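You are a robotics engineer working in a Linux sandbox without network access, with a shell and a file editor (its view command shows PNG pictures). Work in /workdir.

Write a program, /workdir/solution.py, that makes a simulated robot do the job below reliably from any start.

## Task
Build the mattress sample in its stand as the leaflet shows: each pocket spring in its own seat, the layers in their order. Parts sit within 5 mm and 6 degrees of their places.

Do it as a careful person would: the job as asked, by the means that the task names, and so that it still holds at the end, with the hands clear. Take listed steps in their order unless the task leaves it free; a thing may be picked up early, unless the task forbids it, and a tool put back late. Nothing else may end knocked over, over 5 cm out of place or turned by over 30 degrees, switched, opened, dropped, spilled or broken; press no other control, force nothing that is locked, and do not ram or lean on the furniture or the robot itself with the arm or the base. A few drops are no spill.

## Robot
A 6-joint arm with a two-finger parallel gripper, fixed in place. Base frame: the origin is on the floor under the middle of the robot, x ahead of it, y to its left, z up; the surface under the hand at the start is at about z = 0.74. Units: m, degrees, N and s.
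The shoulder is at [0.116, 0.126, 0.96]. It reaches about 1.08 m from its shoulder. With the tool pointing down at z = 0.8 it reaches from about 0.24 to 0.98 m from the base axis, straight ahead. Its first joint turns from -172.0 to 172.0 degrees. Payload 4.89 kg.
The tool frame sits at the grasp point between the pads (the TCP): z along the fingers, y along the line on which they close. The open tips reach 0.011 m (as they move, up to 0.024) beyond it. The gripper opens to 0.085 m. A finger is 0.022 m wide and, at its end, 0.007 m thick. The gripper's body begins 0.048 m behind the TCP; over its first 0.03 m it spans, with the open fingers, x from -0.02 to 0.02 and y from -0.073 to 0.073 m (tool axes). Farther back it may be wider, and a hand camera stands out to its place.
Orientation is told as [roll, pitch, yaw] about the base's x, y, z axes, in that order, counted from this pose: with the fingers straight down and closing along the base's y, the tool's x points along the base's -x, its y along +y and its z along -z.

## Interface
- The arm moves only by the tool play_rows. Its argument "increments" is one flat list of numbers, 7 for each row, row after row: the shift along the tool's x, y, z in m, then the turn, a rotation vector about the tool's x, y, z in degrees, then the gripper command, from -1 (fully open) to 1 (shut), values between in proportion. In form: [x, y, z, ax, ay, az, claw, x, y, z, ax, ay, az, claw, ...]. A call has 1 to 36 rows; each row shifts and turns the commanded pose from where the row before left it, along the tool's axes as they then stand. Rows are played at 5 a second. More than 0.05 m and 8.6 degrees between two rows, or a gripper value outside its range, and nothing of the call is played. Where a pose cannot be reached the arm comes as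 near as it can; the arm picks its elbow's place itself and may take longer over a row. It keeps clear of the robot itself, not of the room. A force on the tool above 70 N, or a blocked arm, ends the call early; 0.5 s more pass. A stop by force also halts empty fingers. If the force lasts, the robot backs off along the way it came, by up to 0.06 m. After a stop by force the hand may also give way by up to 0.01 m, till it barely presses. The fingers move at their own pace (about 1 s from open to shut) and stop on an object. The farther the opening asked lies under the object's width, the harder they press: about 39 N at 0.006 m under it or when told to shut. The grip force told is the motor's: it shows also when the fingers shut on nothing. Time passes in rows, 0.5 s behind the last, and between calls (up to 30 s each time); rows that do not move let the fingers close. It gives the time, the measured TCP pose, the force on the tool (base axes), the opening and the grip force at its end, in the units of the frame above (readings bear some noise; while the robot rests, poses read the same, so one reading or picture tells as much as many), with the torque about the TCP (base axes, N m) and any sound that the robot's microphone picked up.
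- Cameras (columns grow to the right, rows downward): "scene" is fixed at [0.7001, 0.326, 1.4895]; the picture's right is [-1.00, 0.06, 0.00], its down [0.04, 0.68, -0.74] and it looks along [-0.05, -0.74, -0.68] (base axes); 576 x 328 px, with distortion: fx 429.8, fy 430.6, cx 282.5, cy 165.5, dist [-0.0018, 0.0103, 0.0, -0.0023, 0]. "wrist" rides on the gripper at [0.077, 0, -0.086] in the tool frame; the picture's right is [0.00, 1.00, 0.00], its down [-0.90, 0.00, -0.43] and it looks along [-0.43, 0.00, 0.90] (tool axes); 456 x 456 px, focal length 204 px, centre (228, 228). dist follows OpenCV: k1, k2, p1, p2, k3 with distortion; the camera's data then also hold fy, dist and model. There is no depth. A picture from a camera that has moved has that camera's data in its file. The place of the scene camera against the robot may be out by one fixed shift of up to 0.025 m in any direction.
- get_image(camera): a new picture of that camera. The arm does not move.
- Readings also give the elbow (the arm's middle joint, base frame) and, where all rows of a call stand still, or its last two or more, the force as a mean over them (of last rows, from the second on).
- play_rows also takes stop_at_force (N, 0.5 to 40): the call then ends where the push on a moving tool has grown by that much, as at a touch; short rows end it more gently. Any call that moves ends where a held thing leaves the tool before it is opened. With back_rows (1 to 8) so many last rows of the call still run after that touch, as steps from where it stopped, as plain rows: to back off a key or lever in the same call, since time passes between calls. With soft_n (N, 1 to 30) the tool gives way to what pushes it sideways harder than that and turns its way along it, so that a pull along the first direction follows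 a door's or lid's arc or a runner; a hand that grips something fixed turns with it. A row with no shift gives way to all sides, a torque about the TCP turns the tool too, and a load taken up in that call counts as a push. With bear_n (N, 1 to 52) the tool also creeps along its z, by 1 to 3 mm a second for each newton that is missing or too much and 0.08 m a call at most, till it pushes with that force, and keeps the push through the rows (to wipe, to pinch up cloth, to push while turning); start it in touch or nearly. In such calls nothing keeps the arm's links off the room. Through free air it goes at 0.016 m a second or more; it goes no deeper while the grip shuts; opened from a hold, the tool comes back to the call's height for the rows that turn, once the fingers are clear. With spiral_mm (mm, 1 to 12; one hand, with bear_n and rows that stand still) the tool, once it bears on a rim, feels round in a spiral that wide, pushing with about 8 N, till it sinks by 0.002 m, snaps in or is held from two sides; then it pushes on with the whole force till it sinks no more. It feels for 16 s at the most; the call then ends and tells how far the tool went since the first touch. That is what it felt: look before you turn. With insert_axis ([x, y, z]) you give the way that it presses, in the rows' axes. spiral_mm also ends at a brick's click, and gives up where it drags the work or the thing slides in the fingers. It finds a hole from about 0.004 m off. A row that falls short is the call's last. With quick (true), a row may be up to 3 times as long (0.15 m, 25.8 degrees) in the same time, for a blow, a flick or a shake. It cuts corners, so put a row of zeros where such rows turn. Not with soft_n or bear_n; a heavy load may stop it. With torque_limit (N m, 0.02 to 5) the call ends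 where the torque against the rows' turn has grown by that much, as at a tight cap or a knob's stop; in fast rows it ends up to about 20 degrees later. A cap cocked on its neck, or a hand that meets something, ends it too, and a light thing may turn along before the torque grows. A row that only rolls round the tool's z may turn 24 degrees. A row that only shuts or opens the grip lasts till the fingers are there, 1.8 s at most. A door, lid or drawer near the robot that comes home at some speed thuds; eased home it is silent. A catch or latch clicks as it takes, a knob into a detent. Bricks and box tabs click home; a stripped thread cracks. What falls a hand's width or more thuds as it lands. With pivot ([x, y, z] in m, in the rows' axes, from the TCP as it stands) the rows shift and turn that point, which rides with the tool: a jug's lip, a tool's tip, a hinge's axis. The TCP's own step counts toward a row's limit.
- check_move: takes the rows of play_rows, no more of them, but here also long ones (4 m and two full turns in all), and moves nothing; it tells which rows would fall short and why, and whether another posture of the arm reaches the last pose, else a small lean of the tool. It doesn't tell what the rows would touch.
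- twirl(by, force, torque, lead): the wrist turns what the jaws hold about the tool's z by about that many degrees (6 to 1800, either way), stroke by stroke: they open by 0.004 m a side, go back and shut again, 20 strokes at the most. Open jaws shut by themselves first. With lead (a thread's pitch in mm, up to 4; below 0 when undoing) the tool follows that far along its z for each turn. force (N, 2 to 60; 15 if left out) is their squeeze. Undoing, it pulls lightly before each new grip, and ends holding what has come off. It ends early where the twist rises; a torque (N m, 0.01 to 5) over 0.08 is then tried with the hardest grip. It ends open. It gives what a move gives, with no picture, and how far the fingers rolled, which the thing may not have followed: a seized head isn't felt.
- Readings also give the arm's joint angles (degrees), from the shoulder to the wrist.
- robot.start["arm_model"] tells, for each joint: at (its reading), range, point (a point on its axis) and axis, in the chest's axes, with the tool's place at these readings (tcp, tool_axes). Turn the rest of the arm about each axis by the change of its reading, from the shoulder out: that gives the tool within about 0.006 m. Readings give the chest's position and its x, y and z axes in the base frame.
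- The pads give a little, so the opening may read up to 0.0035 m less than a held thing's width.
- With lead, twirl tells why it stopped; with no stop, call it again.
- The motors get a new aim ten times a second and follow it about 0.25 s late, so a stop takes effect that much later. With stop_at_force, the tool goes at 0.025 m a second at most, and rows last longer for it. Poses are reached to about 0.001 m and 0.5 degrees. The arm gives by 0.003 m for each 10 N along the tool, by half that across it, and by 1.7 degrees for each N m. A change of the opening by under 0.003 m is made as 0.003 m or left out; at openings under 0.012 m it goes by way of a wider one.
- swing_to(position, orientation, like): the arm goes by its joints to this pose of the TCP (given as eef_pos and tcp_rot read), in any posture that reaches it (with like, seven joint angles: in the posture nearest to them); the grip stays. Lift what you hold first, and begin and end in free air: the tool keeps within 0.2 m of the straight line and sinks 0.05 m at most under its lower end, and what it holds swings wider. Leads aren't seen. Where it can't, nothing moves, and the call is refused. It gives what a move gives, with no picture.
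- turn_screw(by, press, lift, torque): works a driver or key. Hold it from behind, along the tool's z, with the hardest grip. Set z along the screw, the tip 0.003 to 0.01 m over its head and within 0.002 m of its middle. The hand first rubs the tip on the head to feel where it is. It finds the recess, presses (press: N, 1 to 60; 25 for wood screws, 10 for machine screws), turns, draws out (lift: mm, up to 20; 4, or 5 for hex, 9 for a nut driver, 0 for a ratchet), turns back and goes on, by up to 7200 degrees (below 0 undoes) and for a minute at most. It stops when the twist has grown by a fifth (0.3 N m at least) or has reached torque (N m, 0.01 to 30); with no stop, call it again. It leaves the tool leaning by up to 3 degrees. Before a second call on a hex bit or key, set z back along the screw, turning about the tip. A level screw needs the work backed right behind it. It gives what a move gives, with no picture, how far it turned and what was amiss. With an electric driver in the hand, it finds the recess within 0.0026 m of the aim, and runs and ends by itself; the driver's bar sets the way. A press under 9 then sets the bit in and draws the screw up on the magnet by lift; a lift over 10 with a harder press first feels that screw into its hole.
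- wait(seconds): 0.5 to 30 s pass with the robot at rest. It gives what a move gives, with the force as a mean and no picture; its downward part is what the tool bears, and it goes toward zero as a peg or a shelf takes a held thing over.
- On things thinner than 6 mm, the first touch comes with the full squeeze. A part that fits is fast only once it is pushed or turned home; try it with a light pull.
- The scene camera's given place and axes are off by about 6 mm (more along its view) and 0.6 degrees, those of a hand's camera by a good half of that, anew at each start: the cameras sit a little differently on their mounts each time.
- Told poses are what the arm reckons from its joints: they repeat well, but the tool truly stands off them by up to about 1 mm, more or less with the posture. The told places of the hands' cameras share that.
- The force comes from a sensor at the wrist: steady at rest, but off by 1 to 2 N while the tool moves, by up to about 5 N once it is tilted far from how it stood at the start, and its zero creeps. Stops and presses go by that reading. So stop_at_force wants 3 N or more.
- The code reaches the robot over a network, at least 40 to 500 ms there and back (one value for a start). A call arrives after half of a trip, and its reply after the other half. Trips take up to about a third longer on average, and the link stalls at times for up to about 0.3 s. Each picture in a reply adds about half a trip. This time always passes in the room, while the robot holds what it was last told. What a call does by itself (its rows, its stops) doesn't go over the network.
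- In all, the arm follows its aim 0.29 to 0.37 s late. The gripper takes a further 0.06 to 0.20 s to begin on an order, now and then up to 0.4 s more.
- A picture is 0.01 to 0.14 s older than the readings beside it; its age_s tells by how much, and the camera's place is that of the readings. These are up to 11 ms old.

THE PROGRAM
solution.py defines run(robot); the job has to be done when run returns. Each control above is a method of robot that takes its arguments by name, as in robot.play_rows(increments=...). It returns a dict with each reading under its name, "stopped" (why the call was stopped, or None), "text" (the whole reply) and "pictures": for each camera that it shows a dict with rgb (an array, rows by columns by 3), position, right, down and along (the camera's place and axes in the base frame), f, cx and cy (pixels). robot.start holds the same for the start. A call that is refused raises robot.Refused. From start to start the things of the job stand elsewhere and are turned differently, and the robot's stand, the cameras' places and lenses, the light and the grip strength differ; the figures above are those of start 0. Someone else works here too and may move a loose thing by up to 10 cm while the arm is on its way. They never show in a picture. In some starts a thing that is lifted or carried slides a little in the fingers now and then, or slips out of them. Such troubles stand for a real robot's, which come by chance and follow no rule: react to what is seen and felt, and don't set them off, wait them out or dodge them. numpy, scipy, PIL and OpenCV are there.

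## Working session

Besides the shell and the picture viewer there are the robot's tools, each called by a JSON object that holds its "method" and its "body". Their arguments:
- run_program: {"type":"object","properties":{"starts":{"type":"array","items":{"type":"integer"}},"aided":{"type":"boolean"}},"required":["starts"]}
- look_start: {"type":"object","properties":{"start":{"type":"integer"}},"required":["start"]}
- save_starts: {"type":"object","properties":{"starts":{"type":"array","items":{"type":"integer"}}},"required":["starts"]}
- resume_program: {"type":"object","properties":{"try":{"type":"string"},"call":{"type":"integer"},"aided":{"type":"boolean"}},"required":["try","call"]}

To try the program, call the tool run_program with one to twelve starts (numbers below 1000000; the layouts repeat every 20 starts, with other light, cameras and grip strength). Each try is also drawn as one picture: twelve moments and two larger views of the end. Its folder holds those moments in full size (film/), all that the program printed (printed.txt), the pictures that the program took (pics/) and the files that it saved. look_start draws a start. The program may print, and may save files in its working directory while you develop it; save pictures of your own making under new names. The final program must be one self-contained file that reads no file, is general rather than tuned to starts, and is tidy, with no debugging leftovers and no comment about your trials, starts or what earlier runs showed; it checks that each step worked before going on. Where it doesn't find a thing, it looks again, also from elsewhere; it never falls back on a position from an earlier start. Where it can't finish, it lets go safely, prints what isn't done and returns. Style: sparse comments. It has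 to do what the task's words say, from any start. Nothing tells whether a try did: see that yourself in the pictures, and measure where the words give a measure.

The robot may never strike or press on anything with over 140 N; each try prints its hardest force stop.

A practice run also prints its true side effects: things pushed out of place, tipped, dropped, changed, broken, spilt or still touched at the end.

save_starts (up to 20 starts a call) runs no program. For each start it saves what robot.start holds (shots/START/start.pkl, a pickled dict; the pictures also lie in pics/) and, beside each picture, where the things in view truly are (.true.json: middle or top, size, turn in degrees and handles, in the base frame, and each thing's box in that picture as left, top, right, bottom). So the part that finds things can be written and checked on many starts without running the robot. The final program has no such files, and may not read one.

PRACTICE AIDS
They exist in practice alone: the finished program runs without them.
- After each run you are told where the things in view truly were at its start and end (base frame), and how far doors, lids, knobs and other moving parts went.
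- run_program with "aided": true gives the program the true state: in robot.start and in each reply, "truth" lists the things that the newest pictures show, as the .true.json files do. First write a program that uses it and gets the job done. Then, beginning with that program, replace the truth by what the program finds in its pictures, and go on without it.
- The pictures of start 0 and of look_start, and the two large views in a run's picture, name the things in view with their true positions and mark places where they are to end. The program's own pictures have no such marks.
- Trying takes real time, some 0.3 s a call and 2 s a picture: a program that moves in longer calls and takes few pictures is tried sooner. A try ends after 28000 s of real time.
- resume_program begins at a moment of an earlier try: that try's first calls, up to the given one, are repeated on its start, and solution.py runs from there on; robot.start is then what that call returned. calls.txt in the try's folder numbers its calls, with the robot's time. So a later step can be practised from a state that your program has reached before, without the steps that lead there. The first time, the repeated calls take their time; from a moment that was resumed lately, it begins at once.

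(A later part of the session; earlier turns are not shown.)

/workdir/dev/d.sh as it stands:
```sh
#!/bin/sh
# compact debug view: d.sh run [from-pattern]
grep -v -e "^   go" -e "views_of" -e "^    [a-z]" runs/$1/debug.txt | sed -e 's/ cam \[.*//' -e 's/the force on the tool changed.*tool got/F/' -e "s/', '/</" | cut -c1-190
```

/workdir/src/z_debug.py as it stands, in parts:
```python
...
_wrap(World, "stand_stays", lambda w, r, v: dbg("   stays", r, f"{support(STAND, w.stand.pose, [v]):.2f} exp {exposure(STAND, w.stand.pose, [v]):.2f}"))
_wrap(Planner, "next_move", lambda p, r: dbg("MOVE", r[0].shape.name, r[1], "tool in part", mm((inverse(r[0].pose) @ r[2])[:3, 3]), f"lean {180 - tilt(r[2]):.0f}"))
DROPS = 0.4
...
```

{"method": "run_program", "body": {"starts": [12,7,19,5,1,16], "aided": true}}

```text
start 12: the program ran to its end; ended at 360 s after 184 calls; force stops 0; side effects: none; picture: runs/020_start12/film.png
truly, at the start (base frame, m): base foam middle [0.857, -0.225, 0.752], turned 178.0 degrees; pocket spring middle [0.561, -0.634, 0.79], turned -168.0 degrees; pocket spring middle [0.629, -0.46, 0.79], turned -146.0 degrees; pocket spring middle [0.493, -0.704, 0.79], turned -32.0 degrees; pocket spring middle [0.54, -0.5, 0.79], turned 169.0 degrees; felt pad middle [0.317, -0.724, 0.748], turned -27.0 degrees; latex layer middle [0.72, -0.345, 0.752], turned -48.0 degrees; quilted top middle [0.337, -0.578, 0.753], turned 137.0 degrees; sample stand middle [0.474, -0.403, 0.831], turned -135.0 degrees
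truly, at the end (base frame, m): base foam middle [0.409, -0.339, 0.752], turned -135.0 degrees; pocket spring middle [0.561, -0.634, 0.79], turned -168.0 degrees; pocket spring middle [0.629, -0.46, 0.79], turned -146.0 degrees; pocket spring middle [0.493, -0.704, 0.79], turned -32.0 degrees; pocket spring middle [0.54, -0.5, 0.79], turned 169.0 degrees; felt pad middle [0.317, -0.724, 0.748], turned -27.0 degrees; latex layer middle [0.72, -0.345, 0.752], turned -48.0 degrees; quilted top middle [0.337, -0.578, 0.753], turned 137.0 degrees; sample stand middle [0.474, -0.403, 0.831], turned -135.0 degrees; leaflet middle [0.769, -0.658, 0.873], turned -131.0 degrees
Taking stock again: the base foam slipped out of the fingers.
Taking stock again: no part of the next step can be taken.
Taking stock again: no part of the next step can be taken.
Taking stock again: no part of the next step can be taken.
Taking stock again: no part of the next step can be taken.
Taking stock again: no part of the next step can be taken.
Taking stock again: no part of the next step can be taken.
Taking stock again: no part of the next step can be taken.
Taking stock again: no part of the next step can be taken.
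Taking stock again: no part of the next step can be taken.
Taking stock again: no part of the next step can be taken.
tion.py", line 1438, in print
    if _TROUBLES[0] > LIMIT: raise RuntimeError("too many troubles")
                             ^^^^^^^^^^^^^^^^^^^^^^^^^^^^^^^^^^^^^^^
RuntimeError: too many troubles

start 7: the program ran to its end; ended at 1385 s after 680 calls; force stops 0; side effects: none; picture: runs/020_start7/film.png
truly, at the start (base frame, m): base foam middle [0.714, -0.241, 0.752], turned -60.0 degrees; pocket spring middle [0.624, -0.603, 0.79], turned 155.0 degrees; pocket spring middle [0.491, -0.631, 0.79], turned -12.0 degrees; pocket spring middle [0.776, -0.448, 0.79], turned -96.0 degrees; pocket spring middle [0.582, -0.714, 0.79], turned 15.0 degrees; felt pad middle [0.328, -0.767, 0.748], turned -35.0 degrees; latex layer middle [0.579, -0.28, 0.752], turned -41.0 degrees; quilted top middle [0.43, -0.722, 0.753], turned -47.0 degrees; sample stand middle [0.474, -0.474, 0.831], turned -135.0 degrees
truly, at the end (base frame, m): base foam middle [0.474, -0.474, 0.774], turned -135.0 degrees; pocket spring middle [0.532, -0.416, 0.83], turned -120.0 degrees; pocket spring middle [0.493, -0.454, 0.83], turned -10.0 degrees; pocket spring middle [0.454, -0.494, 0.83], turned -159.0 degrees; pocket spring middle [0.416, -0.532, 0.83], turned 0.0 degrees; felt pad middle [0.474, -0.473, 0.888], turned 45.0 degrees; latex layer middle [0.298, -0.439, 0.752], turned -135.0 degrees; quilted top middle [0.537, -0.539, 0.753], turned 43.0 degrees; sample stand middle [0.474, -0.474, 0.831], turned -135.0 degrees
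Taking stock again: the white spring slipped out of the fingers.
Taking stock again: the blue spring slipped out of the fingers.
Taking stock again: the blue spring slipped out of the fingers.
Taking stock again: the quilted top slipped out of the fingers.
Taking stock again: no part of the next step can be taken.
Taking stock again: no part of the next step can be taken.
Taking stock again: the stand is not where it was seen.
Taking stock again: the stand is not where it was seen.
Taking stock again: the stand was not found.
Taking stock again: the stand was not found.
Taking stock again: the stand is not where it was seen.
tion.py", line 1438, in print
    if _TROUBLES[0] > LIMIT: raise RuntimeError("too many troubles")
                             ^^^^^^^^^^^^^^^^^^^^^^^^^^^^^^^^^^^^^^^
RuntimeError: too many troubles

start 19: the program ran to its end; ended at 374 s after 183 calls; force stops 0; side effects: none; picture: runs/020_start19/film.png
truly, at the start (base frame, m): base foam middle [0.818, -0.233, 0.752], turned -52.0 degrees; pocket spring middle [0.571, -0.564, 0.79], turned -38.0 degrees; pocket spring middle [0.713, -0.502, 0.79], turned 33.0 degrees; pocket spring middle [0.691, -0.585, 0.79], turned -132.0 degrees; pocket spring middle [0.623, -0.633, 0.79], turned 166.0 degrees; felt pad middle [0.344, -0.728, 0.748], turned -52.0 degrees; latex layer middle [0.701, -0.304, 0.752], turned -55.0 degrees; quilted top middle [0.373, -0.61, 0.753], turned -39.0 degrees
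truly, at the end (base frame, m): base foam middle [0.442, -0.375, 0.752], turned -135.0 degrees; pocket spring middle [0.571, -0.564, 0.79], turned -38.0 degrees; pocket spring middle [0.713, -0.502, 0.79], turned 33.0 degrees; pocket spring middle [0.691, -0.585, 0.79], turned -132.0 degrees; pocket spring middle [0.623, -0.633, 0.79], turned 166.0 degrees; felt pad middle [0.344, -0.728, 0.748], turned -52.0 degrees; latex layer middle [0.701, -0.304, 0.752], turned -55.0 degrees; quilted top middle [0.373, -0.61, 0.753], turned -39.0 degrees; sample stand middle [0.509, -0.438, 0.831], turned -135.0 degrees
Taking stock again: the base foam slipped out of the fingers.
Taking stock again: no part of the next step can be taken.
Taking stock again: no part of the next step can be taken.
Taking stock again: no part of the next step can be taken.
Taking stock again: no part of the next step can be taken.
Taking stock again: no part of the next step can be taken.
Taking stock again: no part of the next step can be taken.
Taking stock again: no part of the next step can be taken.
Taking stock again: no part of the next step can be taken.
Taking stock again: no part of the next step can be taken.
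Taking stock again: no part of the next step can be taken.
tion.py", line 1438, in print
    if _TROUBLES[0] > LIMIT: raise RuntimeError("too many troubles")
                             ^^^^^^^^^^^^^^^^^^^^^^^^^^^^^^^^^^^^^^^
RuntimeError: too many troubles

start 5: the program ran to its end; ended at 419 s after 221 calls; force stops 0; side effects: none; picture: runs/020_start5/film.png
truly, at the start (base frame, m): base foam middle [0.458, -0.756, 0.752], turned -37.0 degrees; pocket spring middle [0.181, -0.686, 0.79], turned -108.0 degrees; pocket spring middle [-0.008, -0.796, 0.79], turned -121.0 degrees; pocket spring middle [-0.045, -0.698, 0.79], turned 18.0 degrees; pocket spring middle [0.178, -0.772, 0.79], turned -11.0 degrees; felt pad middle [-0.247, -0.618, 0.748], turned 91.0 degrees; latex layer middle [0.261, -0.659, 0.752], turned -89.0 degrees; quilted top middle [-0.161, -0.627, 0.753], turned -86.0 degrees
truly, at the end (base frame, m): base foam middle [0.05, -0.64, 0.768], turned 1.0 degrees; pocket spring middle [0.25, -0.421, 0.79], turned -152.0 degrees; pocket spring middle [-0.008, -0.796, 0.79], turned -121.0 degrees; pocket spring middle [0.15, -0.42, 0.79], turned 33.0 degrees; pocket spring middle [0.178, -0.772, 0.79], turned -11.0 degrees; felt pad middle [-0.247, -0.618, 0.748], turned 91.0 degrees; latex layer middle [0.261, -0.659, 0.752], turned -89.0 degrees; quilted top middle [-0.161, -0.627, 0.753], turned -86.0 degrees; sample stand middle [0.05, -0.57, 0.831], turned -180.0 degrees
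Taking stock again: the base foam slipped out of the fingers.
Taking stock again: no part of the next step can be taken.
Taking stock again: no part of the next step can be taken.
Taking stock again: no part of the next step can be taken.
Taking stock again: no part of the next step can be taken.
Taking stock again: no part of the next step can be taken.
Taking stock again: no part of the next step can be taken.
Taking stock again: no part of the next step can be taken.
Taking stock again: no part of the next step can be taken.
Taking stock again: no part of the next step can be taken.
Taking stock again: no part of the next step can be taken.
tion.py", line 1438, in print
    if _TROUBLES[0] > LIMIT: raise RuntimeError("too many troubles")
                             ^^^^^^^^^^^^^^^^^^^^^^^^^^^^^^^^^^^^^^^
RuntimeError: too many troubles

start 1: the program ran to its end; ended at 885 s after 443 calls; force stops 0; side effects: none; picture: runs/020_start1/film.png
truly, at the start (base frame, m): base foam middle [0.551, 0.531, 0.752], turned 46.0 degrees; pocket spring middle [0.71, 0.224, 0.79], turned 116.0 degrees; pocket spring middle [0.797, 0.24, 0.79], turned 85.0 degrees; pocket spring middle [0.762, 0.13, 0.79], turned 92.0 degrees; pocket spring middle [0.705, 0.051, 0.79], turned 176.0 degrees; felt pad middle [0.659, -0.246, 0.748], turned -134.0 degrees; latex layer middle [0.583, 0.372, 0.752], turned 0.0 degrees; quilted top middle [0.61, -0.066, 0.753], turned 5.0 degrees
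truly, at the end (base frame, m): base foam middle [0.57, 0.15, 0.774], turned 90.0 degrees; pocket spring middle [0.569, 0.232, 0.83], turned -158.0 degrees; pocket spring middle [0.72, -0.05, 0.79], turned 98.0 degrees; pocket spring middle [0.572, 0.177, 0.83], turned 99.0 degrees; pocket spring middle [0.42, 0.35, 0.79], turned -139.0 degrees; felt pad middle [0.72, 0.35, 0.748], turned -45.0 degrees; latex layer middle [0.421, 0.15, 0.752], turned -90.0 degrees; quilted top middle [0.661, 0.147, 0.753], turned 90.0 degrees; sample stand middle [0.57, 0.15, 0.831], turned -90.0 degrees; leaflet middle [0.955, 0.113, 0.873], turned -95.0 degrees
Taking stock again: the white spring slipped out of the fingers.
Taking stock again: the blue spring slipped out of the fingers.
Taking stock again: the quilted top slipped out of the fingers.
Taking stock again: no part of the next step can be taken.
Taking stock again: no part of the next step can be taken.
Taking stock again: no part of the next step can be taken.
Taking stock again: no part of the next step can be taken.
Taking stock again: the blue spring is not where it was seen.
Taking stock again: no part of the next step can be taken.
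Taking stock again: no part of the next step can be taken.
Taking stock again: no part of the next step can be taken.
tion.py", line 1438, in print
    if _TROUBLES[0] > LIMIT: raise RuntimeError("too many troubles")
                             ^^^^^^^^^^^^^^^^^^^^^^^^^^^^^^^^^^^^^^^
RuntimeError: too many troubles

start 16: the program ran to its end; ended at 2673 s after 1163 calls; force stops 0; side effects: none; picture: runs/020_start16/film.png
truly, at the start (base frame, m): base foam middle [0.635, 0.545, 0.752], turned -154.0 degrees; pocket spring middle [0.759, 0.251, 0.79], turned -161.0 degrees; pocket spring middle [0.679, 0.271, 0.79], turned 70.0 degrees; pocket spring middle [0.765, 0.141, 0.79], turned 20.0 degrees; pocket spring middle [0.736, 0.022, 0.79], turned 86.0 degrees; felt pad middle [0.623, -0.218, 0.748], turned 163.0 degrees; latex layer middle [0.593, 0.381, 0.752], turned 171.0 degrees; quilted top middle [0.544, -0.055, 0.753], turned 1.0 degrees; sample stand middle [0.57, 0.15, 0.831], turned -90.0 degrees
truly, at the end (base frame, m): base foam middle [0.571, 0.151, 0.774], turned 90.0 degrees; pocket spring middle [0.572, 0.235, 0.83], turned 167.0 degrees; pocket spring middle [0.571, 0.179, 0.83], turned -58.0 degrees; pocket spring middle [0.571, 0.125, 0.83], turned -15.0 degrees; pocket spring middle [0.719, 0.149, 0.79], turned -164.0 degrees; felt pad middle [0.42, 0.151, 0.748], turned -90.0 degrees; latex layer middle [0.641, 0.112, 0.768], turned 90.0 degrees; quilted top middle [0.544, -0.055, 0.753], turned 1.0 degrees; leaflet middle [0.955, 0.162, 0.873], turned -87.0 degrees; sample stand middle [0.57, 0.15, 0.831], turned -90.0 degrees
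pring is not where it was seen.
Taking stock again: the latex layer slipped out of the fingers.
Taking stock again: the hand met something on its way down to the latex layer.
Taking stock again: no part of the next step can be taken.
The white spring stopped off its place; lifting it again.
The white spring stopped off its place; lifting it again.
The white spring stopped off its place; lifting it again.
The white spring stopped off its place; lifting it again.
The white spring stopped off its place; lifting it again.
The white spring stopped off its place; lifting it again.
The white spring stopped off its place; lifting it again.
The white spring stopped off its place; lifting it again.
The white spring stopped off its place; lifting it again.
The white spring stopped off its place; lifting it again.
The white spring stopped off its place; lifting it again.
The white spring stopped off its place; lifting it again.
The white spring stopped off its place; lifting it again.
The white spring stopped off its place; lifting it again.
The white spring stopped off its place; lifting it again.
The white spring stopped off its place; lifting it again.
The white spring stopped off its place; lifting it again.
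The white spring stopped off its place; lifting it again.
The white spring stopped off its place; lifting it again.
The white spring stopped off its place; lifting it again.
The white spring stopped off its place; lifting it again.
The white spring stopped off its place; lifting it again.
The white spring stopped off its place; lifting it again.
The white spring stopped off its place; lifting it again.
The white spring stopped off its place; lifting it again.
The white spring stopped off its place; lifting it again.
The white spring stopped off its place; lifting it again.
The white spring stopped off its place; lifting it again.
The white spring stopped off its place; lifting it again.
The white spring stopped off its place; lifting it again.
Taking stock again: the white spring slipped out of the fingers.
Taking stock again: the white spring is not where it was seen.
Taking stock again: the blue spring slipped out of the fingers.
Putting it down as it is: the white spring is not in the fingers as it was taken.
The white spring stopped off its place; lifting it again.
The white spring stopped off its place; lifting it again.
The white spring stopped off its place; lifting it again.
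Not in place: white spring, white spring, felt pad, latex layer, quilted top.
```

```bash
cd /workdir && for s in 7 1 16; do echo == $s; dev/d.sh 020_start$s | grep -E "INJECT|PRINT|MOVE|find|stand |track.*False|held.*tilt [0-9][0-9]" | sed -n '/INJECT/,$p' | sed -e 's/tool in part//' -e 's/Taking stock again: //' | cut -c1-125 | awk '!(/stopped off/ && c++>2)' | head -48; done
```

```text
== 7
INJECT drop white spring [-81.2, 89.2, 211.0] yaw -179.9 tilt 0.1
PRINT the white spring slipped out of the fingers.
   stand True [474.5, -472.7] -134.89 0.88 exp 1.00
   find white spring 5 [-83.5, 113.2, 49.6] yaw -73.6 tilt 0.1 0.89 err [-1.5, -0.6, 0.7] tilt 0
SURVEY mount [-2.0, 0.4, 5.1] stand [474.5, -472.7] leaflet [-9.2, 308.9, -0.7] yaw -1.6 tilt 0.1 
MOVE white spring (1, 0)  [-0.0, 0.0, 30.0] lean 0
MOVE blue spring (1, 1)  [-0.0, 0.0, 30.0] lean 0
INJECT drop blue spring [-26.9, 89.9, 211.5] yaw -179.8 tilt 0.1
PRINT the blue spring slipped out of the fingers.
   stand True [474.6, -472.8] -134.92 0.85 exp 1.00
   find blue spring 5 [-26.4, 89.1, 49.6] yaw 176.6 tilt 0.1 0.94 err [-0.9, -0.5, 0.7] tilt 0
SURVEY mount [-2.0, 0.4, 5.1] stand [474.6, -472.8] leaflet [-9.4, 308.8, -0.8] yaw -1.6 tilt 0.1 
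MOVE blue spring (1, 1)  [0.0, 0.0, 30.0] lean 0
MOVE white spring (1, 0)  [0.0, 0.0, 30.0] lean 0
MOVE blue spring (1, 2)  [-0.0, 0.0, 30.0] lean 0
INJECT drop blue spring [27.3, 89.0, 210.8] yaw -180.0 tilt 0.0
PRINT the blue spring slipped out of the fingers.
   stand True [474.6, -472.7] -134.92 0.85 exp 1.00
   find blue spring 5 [28.4, 88.8, 49.0] yaw -168.9 tilt 0.1 0.92 err [-1.3, -0.8, 0.3] tilt 0
SURVEY mount [-2.0, 0.4, 5.1] stand [474.6, -472.7] leaflet [-9.4, 308.9, -1.0] yaw -1.6 tilt 0.1 
MOVE blue spring (1, 2)  [0.0, -0.0, 30.0] lean 0
MOVE white spring (1, 0)  [-0.0, 0.0, 30.0] lean 1
MOVE white spring (1, 3)  [-0.0, 0.0, 30.0] lean 0
MOVE felt pad (2, 0)  [-25.0, 0.0, 16.9] lean 0
MOVE latex layer (3, 0)  [25.0, 0.0, 12.9] lean 0
MOVE quilted top (4, 0)  [25.0, -0.0, 11.9] lean 0
INJECT drop quilted top [0.3, 91.0, 214.8] yaw 179.8 tilt 0.3
PRINT the quilted top slipped out of the fingers.
   stand True [474.5, -472.7] -134.92 0.80 exp 0.64
   track felt pad False [-0.5, -0.5, 147.9] yaw 0.1 tilt 0.1 0.07 err [-1.0, -0.3, 1.3] tilt 0
   find felt pad 5 None False 
   find quilted top 5 [1.8, 90.6, 12.1] yaw 178.3 tilt 0.1 0.90 err [-1.1, -0.5, 0.4] tilt 0
   find felt pad 6 None False 
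   find felt pad 11 [-569.2, 212.6, 239.5] yaw 137.4 tilt 60.6 0.00 err [-569.7, 212.8, 92.8] tilt 0
SURVEY mount [-2.0, 0.4, 5.1] stand [474.5, -472.7] leaflet [-9.4, 308.9, -1.0] yaw -1.6 tilt 0.1 
MOVE latex layer None  [25.0, 0.0, 12.9] lean 0
PRINT no part of the next step can be taken.
   stand True [474.2, -472.4] -134.93 0.77 exp 0.94
   track white spring False [83.1, -0.8, 88.9] yaw -7.4 tilt 0.0 0.17 err [-0.2, -1.6, 0.1] tilt 0
   track blue spring False [-27.3, -0.1, 88.6] yaw 36.7 tilt 0.0 0.20 err [-0.9, -0.3, -0.1] tilt 0
   track blue spring False [28.4, -0.2, 92.2] yaw -137.5 tilt 0.2 0.12 err [-1.1, -1.1, 3.4] tilt 0
   track white spring False [-81.1, -1.4, 88.7] yaw -32.1 tilt 0.0 0.08 err [-0.3, -2.4, -0.0] tilt 0
   track base foam False [0.5, -0.1, 34.0] yaw 0.1 tilt 0.1 0.16 err [-0.7, -1.0, 1.2] tilt 0
   find base foam 5 None False 
   find blue spring 5 [-646.9, 40.0, 23.1] yaw -87.2 tilt 89.4 0.58 err [-566.1, 39.0, -65.6] tilt 0
   find blue spring 5 None False 
   find white spring 5 [-780.2, 457.0, 48.3] yaw -18.9 tilt 0.1 0.65 err [-699.3, 456.1, -40.4] tilt 0
   find white spring 5 [-722.5, 415.5, 78.6] yaw -39.1 tilt 61.1 0.51 err [-641.7, 414.5, -10.2] tilt 0
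== 1
INJECT drop white spring [-80.9, 88.9, 211.1] yaw -179.9 tilt 0.3
PRINT the white spring slipped out of the fingers.
   stand True [570.9, 150.2] -90.00 0.87 exp 1.00
   find white spring 5 [-82.3, 98.8, 49.2] yaw -31.1 tilt 0.0 0.92 err [-0.4, 0.7, 0.4] tilt 0
SURVEY mount [-2.5, 0.6, 2.1] stand [570.9, 150.2] leaflet [29.7, 289.2, -1.0] yaw -4.5 tilt 0.1 
MOVE white spring (1, 0)  [-0.0, 0.0, 30.0] lean 0
MOVE blue spring (1, 1)  [-0.0, 0.0, 30.0] lean 0
MOVE blue spring (1, 2)  [0.0, -0.0, 30.0] lean 0
INJECT drop blue spring [27.3, 89.1, 211.0] yaw -179.9 tilt 0.1
PRINT the blue spring slipped out of the fingers.
   stand True [571.0, 150.1] -89.97 0.88 exp 1.00
   find blue spring 5 [27.6, 89.5, 49.1] yaw -55.7 tilt 0.0 0.93 err [-0.5, 0.5, 0.2] tilt 0
SURVEY mount [-2.5, 0.6, 2.1] stand [571.0, 150.1] leaflet [29.8, 289.1, -1.0] yaw -4.6 tilt 0.1 
MOVE blue spring (1, 2)  [0.0, -0.0, 30.0] lean 0
MOVE white spring (1, 3)  [0.0, 0.0, 30.0] lean 0
MOVE felt pad (2, 0)  [25.0, 0.0, 16.9] lean 0
MOVE latex layer (3, 0)  [25.0, -0.0, 12.9] lean 0
MOVE quilted top (4, 0)  [-25.0, -0.0, 11.9] lean 0
INJECT drop quilted top [0.4, 90.1, 216.2] yaw 179.7 tilt 0.0
PRINT the quilted top slipped out of the fingers.
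   stand True [570.9, 150.0] -89.96 0.80 exp 0.66
   find quilted top 5 [3.5, 91.0, 11.9] yaw 179.6 tilt 0.1 0.95 err [0.5, 0.8, -0.0] tilt 0
SURVEY mount [-2.5, 0.6, 2.1] stand [570.9, 150.0] leaflet [29.7, 289.3, -0.9] yaw -4.6 tilt 0.1 
PRINT no part of the next step can be taken.
   stand True [570.8, 150.0] -90.00 0.83 exp 0.64
SURVEY mount [-2.5, 0.6, 2.1] stand [570.8, 150.0] leaflet [29.4, 289.3, -0.9] yaw -4.5 tilt 0.1 
PRINT no part of the next step can be taken.
   stand True [570.7, 150.0] -89.98 0.81 exp 0.65
SURVEY mount [-2.5, 0.6, 2.1] stand [570.7, 150.0] leaflet [29.6, 289.4, -0.8] yaw -4.6 tilt 0.0 
PRINT no part of the next step can be taken.
   stand True [570.7, 149.9] -90.01 0.83 exp 0.64
   track felt pad False [-1.5, 0.2, 147.9] yaw 0.3 tilt 0.0 0.00 err [-0.3, -0.2, 0.8] tilt 0
   find felt pad 5 [-639.2, 290.4, 92.3] yaw 147.4 tilt 82.8 0.45 err [-638.0, 290.1, -54.8] tilt 0
SURVEY mount [-2.5, 0.6, 2.1] stand [570.7, 149.9] leaflet [29.3, 289.5, -0.6] yaw -4.5 tilt 0.0 
MOVE latex layer None  [25.0, -0.0, 12.9] lean 0
PRINT no part of the next step can be taken.
   stand True [570.8, 150.0] -89.96 0.82 exp 0.95
   track felt pad False [-638.8, 290.8, 92.5] yaw 147.3 tilt 82.8 0.55 err [-637.8, 290.6, -54.7] tilt 0
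   track white spring False [83.4, -0.2, 89.1] yaw -3.2 tilt 0.0 0.13 err [0.4, 0.6, -0.1] tilt 0
   track blue spring False [-26.7, -0.8, 88.9] yaw -115.7 tilt 0.0 0.11 err [0.3, 1.0, -0.2] tilt 0
   track blue spring False [27.8, -0.6, 89.1] yaw 5.2 tilt 0.0 0.12 err [-0.2, 0.2, -0.1] tilt 0
   track white spring False [-81.6, -1.6, 89.0] yaw -50.1 tilt 0.0 0.08 err [0.4, 0.1, -0.2] tilt 0
   track base foam False [0.5, -0.8, 33.9] yaw 0.2 tilt 0.0 0.14 err [0.6, -0.0, 0.8] tilt 0
   find base foam 5 [122.5, -264.4, 148.8] yaw -54.3 tilt 43.8 0.52 err [122.6, -263.6, 115.6] tilt 0
   find felt pad 5 [-0.4, 0.4, 147.3] yaw 0.1 tilt 3.1 0.59 err [0.6, 0.2, 0.1] tilt 0
   find blue spring 5 [-675.0, 96.0, 22.3] yaw -7.9 tilt 88.1 0.40 err [-593.0, 97.7, -66.9] tilt 0
   find blue spring 5 [-15.1, 6.1, 58.1] yaw 175.5 tilt 78.7 0.68 err [11.9, 7.9, -31.1] tilt 0
   find white spring 5 [-765.4, 442.0, 49.2] yaw 11.9 tilt 0.0 0.62 err [-683.4, 443.8, -39.9] tilt 0
== 16
INJECT drop latex layer [-1.1, 90.3, 217.0] yaw -179.8 tilt 0.1
PRINT the latex layer slipped out of the fingers.
   stand True [569.6, 149.6] -89.98 0.79 exp 0.87
   track felt pad False [-0.1, 0.4, 147.9] yaw 179.9 tilt 0.1 0.53 err [0.4, -0.8, -1.5] tilt 0
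   track white spring False [82.3, -0.1, 91.3] yaw 74.2 tilt 0.1 0.13 err [0.7, 0.7, -0.1] tilt 0
   track blue spring False [-25.7, 0.3, 91.3] yaw 123.3 tilt 0.1 0.16 err [0.8, 0.1, -0.1] tilt 0
   track blue spring False [27.8, 0.8, 91.2] yaw 35.9 tilt 0.1 0.12 err [1.2, 0.6, -0.2] tilt 0
   track white spring False [-79.6, -2.0, 91.2] yaw 61.4 tilt 0.1 0.07 err [1.8, -1.3, -0.1] tilt 0
   track base foam False [0.8, -0.7, 33.9] yaw -0.2 tilt 0.1 0.14 err [0.3, -1.0, -1.5] tilt 0
   find base foam 5 None False 
   find felt pad 5 [-0.6, 0.3, 146.4] yaw 179.8 tilt 4.1 0.51 err [-0.1, -0.8, -3.0] tilt 0
   find latex layer 5 [37.6, 56.4, 38.3] yaw -0.1 tilt 9.3 0.63 err [-0.0, -14.9, 8.8] tilt 90
   find blue spring 5 [-11.8, 4.8, 52.6] yaw 172.2 tilt 73.7 0.76 err [14.7, 4.5, -38.8] tilt 0
   find blue spring 5 [-673.8, 63.9, 26.3] yaw 8.9 tilt 88.2 0.55 err [-592.4, 64.7, -65.1] tilt 0
   find white spring 5 [-770.1, 450.4, 52.0] yaw -155.2 tilt 0.1 0.65 err [-688.6, 451.2, -39.4] tilt 0
   find white spring 5 None False 
   find base foam 6 [-19.9, -26.4, 96.1] yaw 179.2 tilt 112.8 0.64 err [-20.5, -26.7, 60.7] tilt 0
   find white spring 6 None False 
   track base foam False [-19.9, -26.4, 96.1] yaw 179.2 tilt 112.8 0.49 err [-20.5, -26.7, 60.7] tilt 0
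   find base foam 6 None False 
   find white spring 6 [82.4, -2.0, 90.9] yaw 101.1 tilt 0.1 0.73 err [0.8, -1.2, -0.5] tilt 0
   track felt pad False [0.7, 0.3, 147.9] yaw 179.7 tilt 0.1 0.52 err [1.2, -0.9, -1.5] tilt 0
   track white spring False [82.4, -2.0, 90.9] yaw 101.1 tilt 0.1 0.24 err [0.8, -1.2, -0.5] tilt 0
   track blue spring False [-11.8, 4.8, 52.6] yaw 172.2 tilt 73.7 0.31 err [14.7, 4.5, -38.8] tilt 0
   track white spring False [-770.1, 450.4, 52.0] yaw -155.2 tilt 0.1 0.62 err [-688.6, 451.2, -39.4] tilt 0
   find base foam 11 None False 
   find felt pad 11 [0.6, 0.4, 147.6] yaw -0.2 tilt 0.9 0.51 err [1.1, -0.8, -1.8] tilt 0
   find blue spring 11 [-24.8, 0.7, 90.7] yaw 57.9 tilt 1.2 0.88 err [1.6, 0.5, -0.7] tilt 0
   find white spring 11 [-771.0, 451.0, 51.3] yaw 38.6 tilt 0.1 0.62 err [-689.6, 451.8, -40.1] tilt 0
   find white spring 11 None False 
SURVEY mount [-2.4, 1.0, -4.4] stand [569.6, 149.6] leaflet [-7.0, 287.2, 1.2] yaw 2.6 tilt 0.1 
MOVE felt pad None  [25.0, 0.0, 16.9] lean 1
MOVE blue spring None  [-0.0, -0.0, 30.0] lean 1
   track latex layer False [39.9, 55.7, 41.2] yaw 0.8 tilt 3.3 0.55 err [2.3, -15.6, 11.7] tilt 90
   stand True [569.6, 149.0] -89.99 0.83 exp 0.81
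   find base foam 5 None False 
   find white spring 5 [82.0, -0.8, 90.8] yaw -150.6 tilt 0.4 0.87 err [1.0, -0.1, -0.6] tilt 0
   find base foam 6 None False 
   track white spring False [-772.5, 451.8, 51.8] yaw 68.2 tilt 0.1 0.61 err [-690.5, 452.5, -39.5] tilt 0
   find base foam 11 None False 
   find white spring 11 [-772.9, 451.8, 51.9] yaw 51.3 tilt 0.5 0.60 err [-690.9, 452.5, -39.4] tilt 0
SURVEY mount [-2.4, 1.0, -4.4] stand [569.6, 149.0] leaflet [-7.6, 287.3, 1.2] yaw 2.6 tilt 0.1 
MOVE white spring None  [0.0, 0.0, 30.0] lean 0
MOVE latex layer None  [-25.0, 0.0, 12.9] lean 10
PRINT the hand met something on its way down to the latex layer.
   stand True [569.6, 149.4] -89.99 0.86 exp 0.81
   track latex layer False [36.7, 58.2, 36.2] yaw -0.1 tilt 9.2 0.52 err [-0.7, -13.1, 6.7] tilt 90
   track blue spring False [-674.0, 63.8, 26.3] yaw 9.3 tilt 88.2 0.46 err [-587.4, 64.6, -66.0] tilt 2
```

```bash
cd /workdir && wc -l src/*.py && cat build.sh && cat src/a_shapes.py
```

```text
  314 src/a_shapes.py
  262 src/b_vision.py
  188 src/c_world.py
  109 src/d_arm.py
  221 src/e_plan.py
  331 src/f_job.py
   82 src/z_debug.py
 1507 total
#!/bin/sh
cd /workdir
if [ "$1" = dev ]; then cat src/[a-z]_*.py > solution.py; else cat src/[a-y]_*.py > solution.py; fi
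python3 -m py_compile solution.py && wc -l solution.py
"""Builds the mattress sample: base foam, four pocket springs, felt, latex, quilted top.

Poses are 4x4 matrices in the base frame. Things are found by colour, measured by
fitting their outlines to wrist pictures, and moved along collision-checked paths.
"""
from copy import copy
from functools import lru_cache
from itertools import islice, product

import cv2
import numpy as np
from scipy.spatial.transform import Rotation

TABLE = 0.74
BOARD = 0.022
RIM = 0.182
SEATS = (-0.081, -0.027, 0.027, 0.081)
SEAT_DEPTH = 0.006
OPEN, READY, SHUT = 0.085, 0.072, 0.032
DOWN = np.diag([-1.0, 1.0, -1.0, 1.0])
STEP, HOLE, SEAM, RIDGE, CONTOUR = range(5)
UP = ([0, 0, 1], [0, 0, 1])


# ---------------------------------------------------------------- geometry

def pose(xyz=(0, 0, 0), yaw=0.0, pitch=0.0, roll=0.0):
    T = np.eye(4)
    T[:3, :3] = Rotation.from_euler("xyz", [roll, pitch, yaw], degrees=True).as_matrix()
    T[:3, 3] = xyz
    return T


def inverse(T):
    return np.linalg.inv(T)


def apply(T, points):
    return points @ np.swapaxes(T[..., :3, :3], -1, -2) + T[..., None, :3, 3]


def shifted(T, by):
    T = T.copy()
    T[..., :3, 3] += by
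    return T


def from_twist(twist):
    T = np.zeros(twist.shape[:-1] + (4, 4)) + np.eye(4)
    T[..., :3, :3] = Rotation.from_rotvec(twist[..., 3:]).as_matrix()
    T[..., :3, 3] = twist[..., :3]
    return T


def to_twist(T):
    return np.r_[T[:3, 3], Rotation.from_matrix(T[:3, :3]).as_rotvec()]


def raised(T, by):
    return shifted(T, (0, 0, by))


def unit(v):
    return v / np.maximum(np.linalg.norm(v, axis=-1, keepdims=True), 1e-9)


def wrap(angle):
    return (angle + 180) % 360 - 180


def heading(T):
    return np.degrees(np.arctan2(T[1, 0], T[0, 0]))


def tilt(T):
    return np.degrees(np.arccos(np.clip(T[2, 2], -1, 1)))


def apart(A, B):
    return np.linalg.norm(A[:3, 3] - B[:3, 3])


def turn_between(A, B):
    return np.degrees(np.arccos(np.clip(((A[:3, :3] * B[:3, :3]).sum() - 1) / 2, -1, 1)))


def between(a, b, count):
    """Poses on the straight way from a to b, without a."""
    share = np.arange(1, count + 1)[:, None] / count
    T = a @ from_twist(share * np.r_[0, 0, 0, to_twist(inverse(a) @ b)[3:]])
    T[:, :3, 3] = a[:3, 3] + share * (b - a)[:3, 3]
    return T


def grid(*axes):
    return np.stack(np.meshgrid(*axes, indexing="ij"), -1).reshape(-1, len(axes))


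def ring(radius, z, count, x=0.0, y=0.0):
    a = np.arange(count) * 2 * np.pi / count
    return np.c_[x + radius * np.cos(a), y + radius * np.sin(a), np.full(count, z)]


def ramp(v, low, high):
    return np.clip((v - low) / (high - low), 0, 1)


class Solid:
    """A box whose upright edges may be rounded."""

    def __init__(self, T, half, rounding=0.0):
        self.T, self.half, self.rounding = T, np.asarray(half, float), rounding
        self.extent = np.abs(T[:3, :3]) @ self.half

    @classmethod
    def between(cls, a, b, rounding=0.0):
        a, b = np.array(a), np.array(b)
        return cls(pose((a + b) / 2), np.abs(b - a) / 2, rounding)

    def moved(self, T):
        return Solid(T @ self.T, self.half, self.rounding)

    def distance(self, points):
        q = np.abs((points - self.T[:3, 3]) @ self.T[:3, :3]) - self.half
        x, y, z = q[..., 0] + self.rounding, q[..., 1] + self.rounding, q[..., 2]
        plan = np.hypot(np.maximum(x, 0), np.maximum(y, 0)) + np.minimum(np.maximum(x, y), 0) - self.rounding
        return np.hypot(np.maximum(plan, 0), np.maximum(z, 0)) + np.minimum(np.maximum(plan, z), 0)

    def depth(self, eye, rays):
        """Where rays from the eye enter the solid; infinite where they miss."""
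        origin = (eye - self.T[:3, 3]) @ self.T[:3, :3]
        along = rays @ self.T[:3, :3] + 1e-9
        half = self.half - [0.1 * self.rounding, 0.1 * self.rounding, 0]
        a, b = (-half - origin) / along, (half - origin) / along
        enter, leave = np.minimum(a, b).max(-1), np.maximum(a, b).min(-1)
        return np.where((enter < leave) & (leave > 0), enter, np.inf)

    def surface(self, step):
        axes = [np.linspace(-h, h, max(2, int(np.ceil(2 * h / step)) + 1)) for h in self.half]
        points = grid(*axes)
        points = points[(np.abs(points) > self.half - 1e-6).any(1)]
        if self.rounding:
            core = self.half[:2] - self.rounding
            centre = np.clip(points[:, :2], -core, core)
            out = points[:, :2] - centre
            points[:, :2] = centre + unit(out) * np.minimum(np.linalg.norm(out, axis=1), self.rounding)[:, None]
        return apply(self.T, points)


def clearance(points, solids, least=0.04):
    """The least distance from the points to the solids, where it lies under the given one."""
    points = points.reshape(-1, 3)
    low, high = points.min(0) - least, points.max(0) + least
    for solid in solids:
        centre = solid.T[:3, 3]
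        if (centre + solid.extent > low).all() and (centre - solid.extent < high).all():
            near = points[(np.abs(points - centre) < solid.extent + max(least, 0)).all(1)]
            least = solid.distance(near).min(initial=least)
    return least


# ---------------------------------------------------------------- shapes

def edge(a, b, faces, kind=STEP, step=0.007):
    """Samples of a straight edge: point, tangent, the two face normals, kind."""
    a, b = np.array(a, float), np.array(b, float)
    count = max(2, round(np.linalg.norm(b - a) / step))
    points = a + (np.arange(count)[:, None] + 0.5) / count * (b - a)
    return np.c_[points, np.tile(np.r_[unit(b - a), faces[0], faces[1], kind], (count, 1))]


def box_edges(half, centre=(0, 0, 0)):
    axes, rows = np.eye(3), []
    for k, s, t in product(range(3), (-1, 1), (-1, 1)):
        u, v = s * axes[(k + 1) % 3], t * axes[(k + 2) % 3]
        ends = centre + (u + v - axes[k]) * half, centre + (u + v + axes[k]) * half
        rows.append(edge(*ends, (u, v), step=(0.009, 0.004, 0.008)[k]))
    return np.vstack(rows)


def hole(x, y, z, radius, count):
    out = ring(1.0, 0.0, count)
    return np.c_[out * radius + [x, y, z], np.cross([0, 0, 1], out), np.tile([0, 0, 1, 0, 0, 1, HOLE], (count, 1))]


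class Faceted:
    round = False
    one_sided = False

    def __init__(self, edges, solids):
        self.edges, self.solids = edges, solids

    def outline(self, view, T):
        """Visible edge samples in the shape's frame: points, tangents, kinds."""
        e, eye = self.edges, apply(inverse(T), view.eye[None])[0]
        sight = unit(eye - e[:, :3])
        facing = np.sort([(sight * e[:, 6:9]).sum(1), (sight * e[:, 9:12]).sum(1)], axis=0)
        seen = (facing[1] > 0.05) & ((facing[0] < 0) | (e[:, 12] != CONTOUR))
        for solid in self.solids[1:]:
            seen &= solid.depth(eye, e[:, :3] - eye) > 0.97
        return e[seen, :3], e[seen, 3:6], e[seen, 12].astype(int)


class Layer(Faceted):
    width = 0.056

    def __init__(self, name, colour, height, marks=(), bevel=0.0008):
        self.name, self.colour, self.height, self.one_sided = name, colour, height, bool(marks)
        half = np.array([0.128, self.width / 2, height / 2])
        super().__init__(np.vstack([box_edges(half - [0, 0, bevel]), *marks]), [Solid(pose(), half)])
        self.hull = self.solids[0].surface(0.02)
        self.inside = grid(np.linspace(-0.118, 0.118, 9), (-0.019, 0.019), (height / 2 - 0.004,))
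        self.around = np.r_[grid(np.linspace(-0.11, 0.11, 5), (-0.043, 0.043), (0,)), grid((-0.143, 0.143), (-0.015, 0.015), (0,))]

    def squeezed(self, opening):
        """Soft layers narrow to the fingers' opening."""
        shape = copy(self)
        shape.edges = self.edges.copy()
        shape.edges[:, [1, 4]] *= min(opening / self.width, 1)
        return shape


class Spring:
    round = True
    one_sided = False
    width = 0.051
    height = 0.1

    def __init__(self, colour):
        self.name, self.colour = colour + " spring", colour
        self.solids = [Solid(pose(), (0.0255, 0.0255, 0.05), 0.0255)]
        levels = np.linspace(-0.0485, 0.0485, 9)
        profile = [(0.0257 - 0.0048 * (z / 0.05) ** 2, z) for z in levels] + [(0.0195, -0.05), (0.0195, 0.05)]
        self.skin = np.vstack([ring(r, z, 48) for r, z in profile])
        self.hull = self.skin[::4]
        self.inside = np.vstack([ring(0.014, z, 4) for z in (-0.038, -0.012, 0.015)] + [ring(0.014, 0.045, 6)])
        self.around = np.vstack([ring(0.036, z, 7) for z in (-0.02, 0.045)])

    def squeezed(self, opening):
        return self

    def outline(self, view, T):
        """The silhouette, sampled evenly in the picture."""
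        uv = view.project(apply(T, self.skin))[0].astype(np.float32)
        order = cv2.convexHull(uv, returnPoints=False)[:, 0]
        order = np.r_[order, order[0]]
        run = np.r_[0, np.cumsum(np.linalg.norm(np.diff(uv[order], axis=0), axis=1))]
        at = np.linspace(0, run[-1], 64, endpoint=False)
        points = np.stack([np.interp(at, run, c) for c in self.skin[order].T], 1)
        return points, unit(np.roll(points, -1, 0) - np.roll(points, 1, 0)), np.full(len(points), STEP)


def stand_shape():
    half = np.array([0.155, 0.055, BOARD / 2])
    edges = [box_edges(half - [0, 0, 0.0008], np.array([0, 0, BOARD / 2 + 0.0003]))]
    solids = [Solid(pose((0, 0, BOARD / 2)), half)]
    for s in (-1, 1):
        edges.append(edge((s * 0.132, -0.031, RIM), (s * 0.132, 0.031, RIM), UP, RIDGE, 0.004))
        edges += [edge((s * 0.121, t * 0.032, RIM), (s * 0.13, t * 0.032, RIM), UP, RIDGE, 0.003) for t in (-1, 1)]
        edges += [edge((s * x, t * 0.033, 0.06), (s * x, t * 0.033, RIM), ([s * side, 0, 0], [0, t, 0]), CONTOUR, 0.01)
                  for t in (-1, 1) for x, side in ((0.133, 1), (0.119, -1))]
        solids.append(Solid.between((s * 0.129, -0.033, BOARD), (s * 0.133, 0.033, RIM)))
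        solids += [Solid.between((s * 0.119, t * 0.029, BOARD), (s * 0.133, t * 0.033, RIM)) for t in (-1, 1)]
    shape = Faceted(np.vstack(edges), solids)
    shape.colour = "wood"
    shape.inside = np.r_[grid(np.linspace(-0.14, 0.14, 9), (-0.043, 0.043), (BOARD,)), grid((-0.06, 0, 0.06), (0,), (BOARD,))]
    shape.around = np.r_[grid(np.linspace(-0.13, 0.13, 5), (-0.08, 0.08), (BOARD,)), grid((-0.18, 0.18), (-0.03, 0.03), (BOARD,))]
    return shape


def leaflet_shape():
    """The sheet leans back from the middle of its lower edge, the origin."""
    lean = pose((0, 0, 0.005), roll=-30)
    front = lean[:3, :3] @ [0, -1, 0]
    corners = apply(lean, np.array([[-0.21, 0, 0], [0.21, 0, 0], [0.21, 0, 0.297], [-0.21, 0, 0.297]]))
    edges = [edge(corners[i - 1], corners[i], (front, front), step=0.015) for i in range(4)]
    shape = Faceted(np.vstack(edges), [Solid.between((-0.21, 0, 0), (0.21, 0.09, 0.297)).moved(lean)])
    shape.colour = "print"
    shape.inside = apply(lean, grid(np.linspace(-0.185, 0.185, 7), (0,), (0.03, 0.08, 0.15)))
    shape.around = np.r_[grid(np.linspace(-0.2, 0.2, 7), (-0.04,), (0,)), apply(lean, grid((-0.25, 0.25), (0,), (0.02, 0.05, 0.08)))]
    return shape


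FOAM = Layer("base foam", "slate", 0.024, [hole(x, 0, 0.012, 0.0237, 16) for x in SEATS])
FELT = Layer("felt pad", "green", 0.016)
LATEX = Layer("latex layer", "yellow", 0.024)
QUILT = Layer("quilted top", "white", 0.026, bevel=0.0038, marks=[
    edge((x - 0.036, -s * 0.0236, 0.01), (x + 0.036, s * 0.0236, 0.01), UP, SEAM, 0.012)
    for x in (-0.0853, 0, 0.0853) for s in (-1, 1)])
BLUE, WHITE = Spring("blue"), Spring("white")
STAND, LEAFLET = stand_shape(), leaflet_shape()


def tip_travel(opening):
    """How much further the fingertips reach than when fully open."""
    return np.sqrt(0.0572 ** 2 - (opening / 2 - 0.005) ** 2) - 0.0432


def hand_solids(opening):
    """The gripper, its camera and the last arm link in the tool frame."""
    y, out = opening / 2, tip_travel(opening)
    knuckle = max(0.0665, 0.0305 + y)
    solids = [Solid.between((-0.02, -0.036, -0.08), (0.02, 0.036, -0.05)),
              Solid.between((-0.039, -0.039, -0.29), (0.039, 0.039, -0.078), 0.039),
              Solid.between((-0.055, -0.019, -0.112), (-0.03, 0.019, -0.077)),
              Solid.between((0.035, -0.008, -0.128), (0.08, 0.008, -0.102)),
              Solid.between((0.066, -0.015, -0.118), (0.101, 0.015, -0.087))]
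    for s in (-1, 1):
        solids += [Solid.between((-0.011, s * y, -0.028 + out), (0.011, s * (y + 0.0075), 0.011 + out)),
                   Solid.between((-0.014, s * (y + 0.001), -0.04 + out), (0.014, s * (y + 0.016), -0.025 + out)),
                   Solid.between((-0.02, s * (y - 0.004), -0.06), (0.02, s * (y + 0.02), -0.031 + out)),
                   Solid.between((-0.014, s * y, -0.06), (0.014, s * (y + 0.031), -0.033 + out)),
                   Solid.between((-0.02, s * 0.02, -0.095), (0.02, s * knuckle, -0.053))]
    return solids
```

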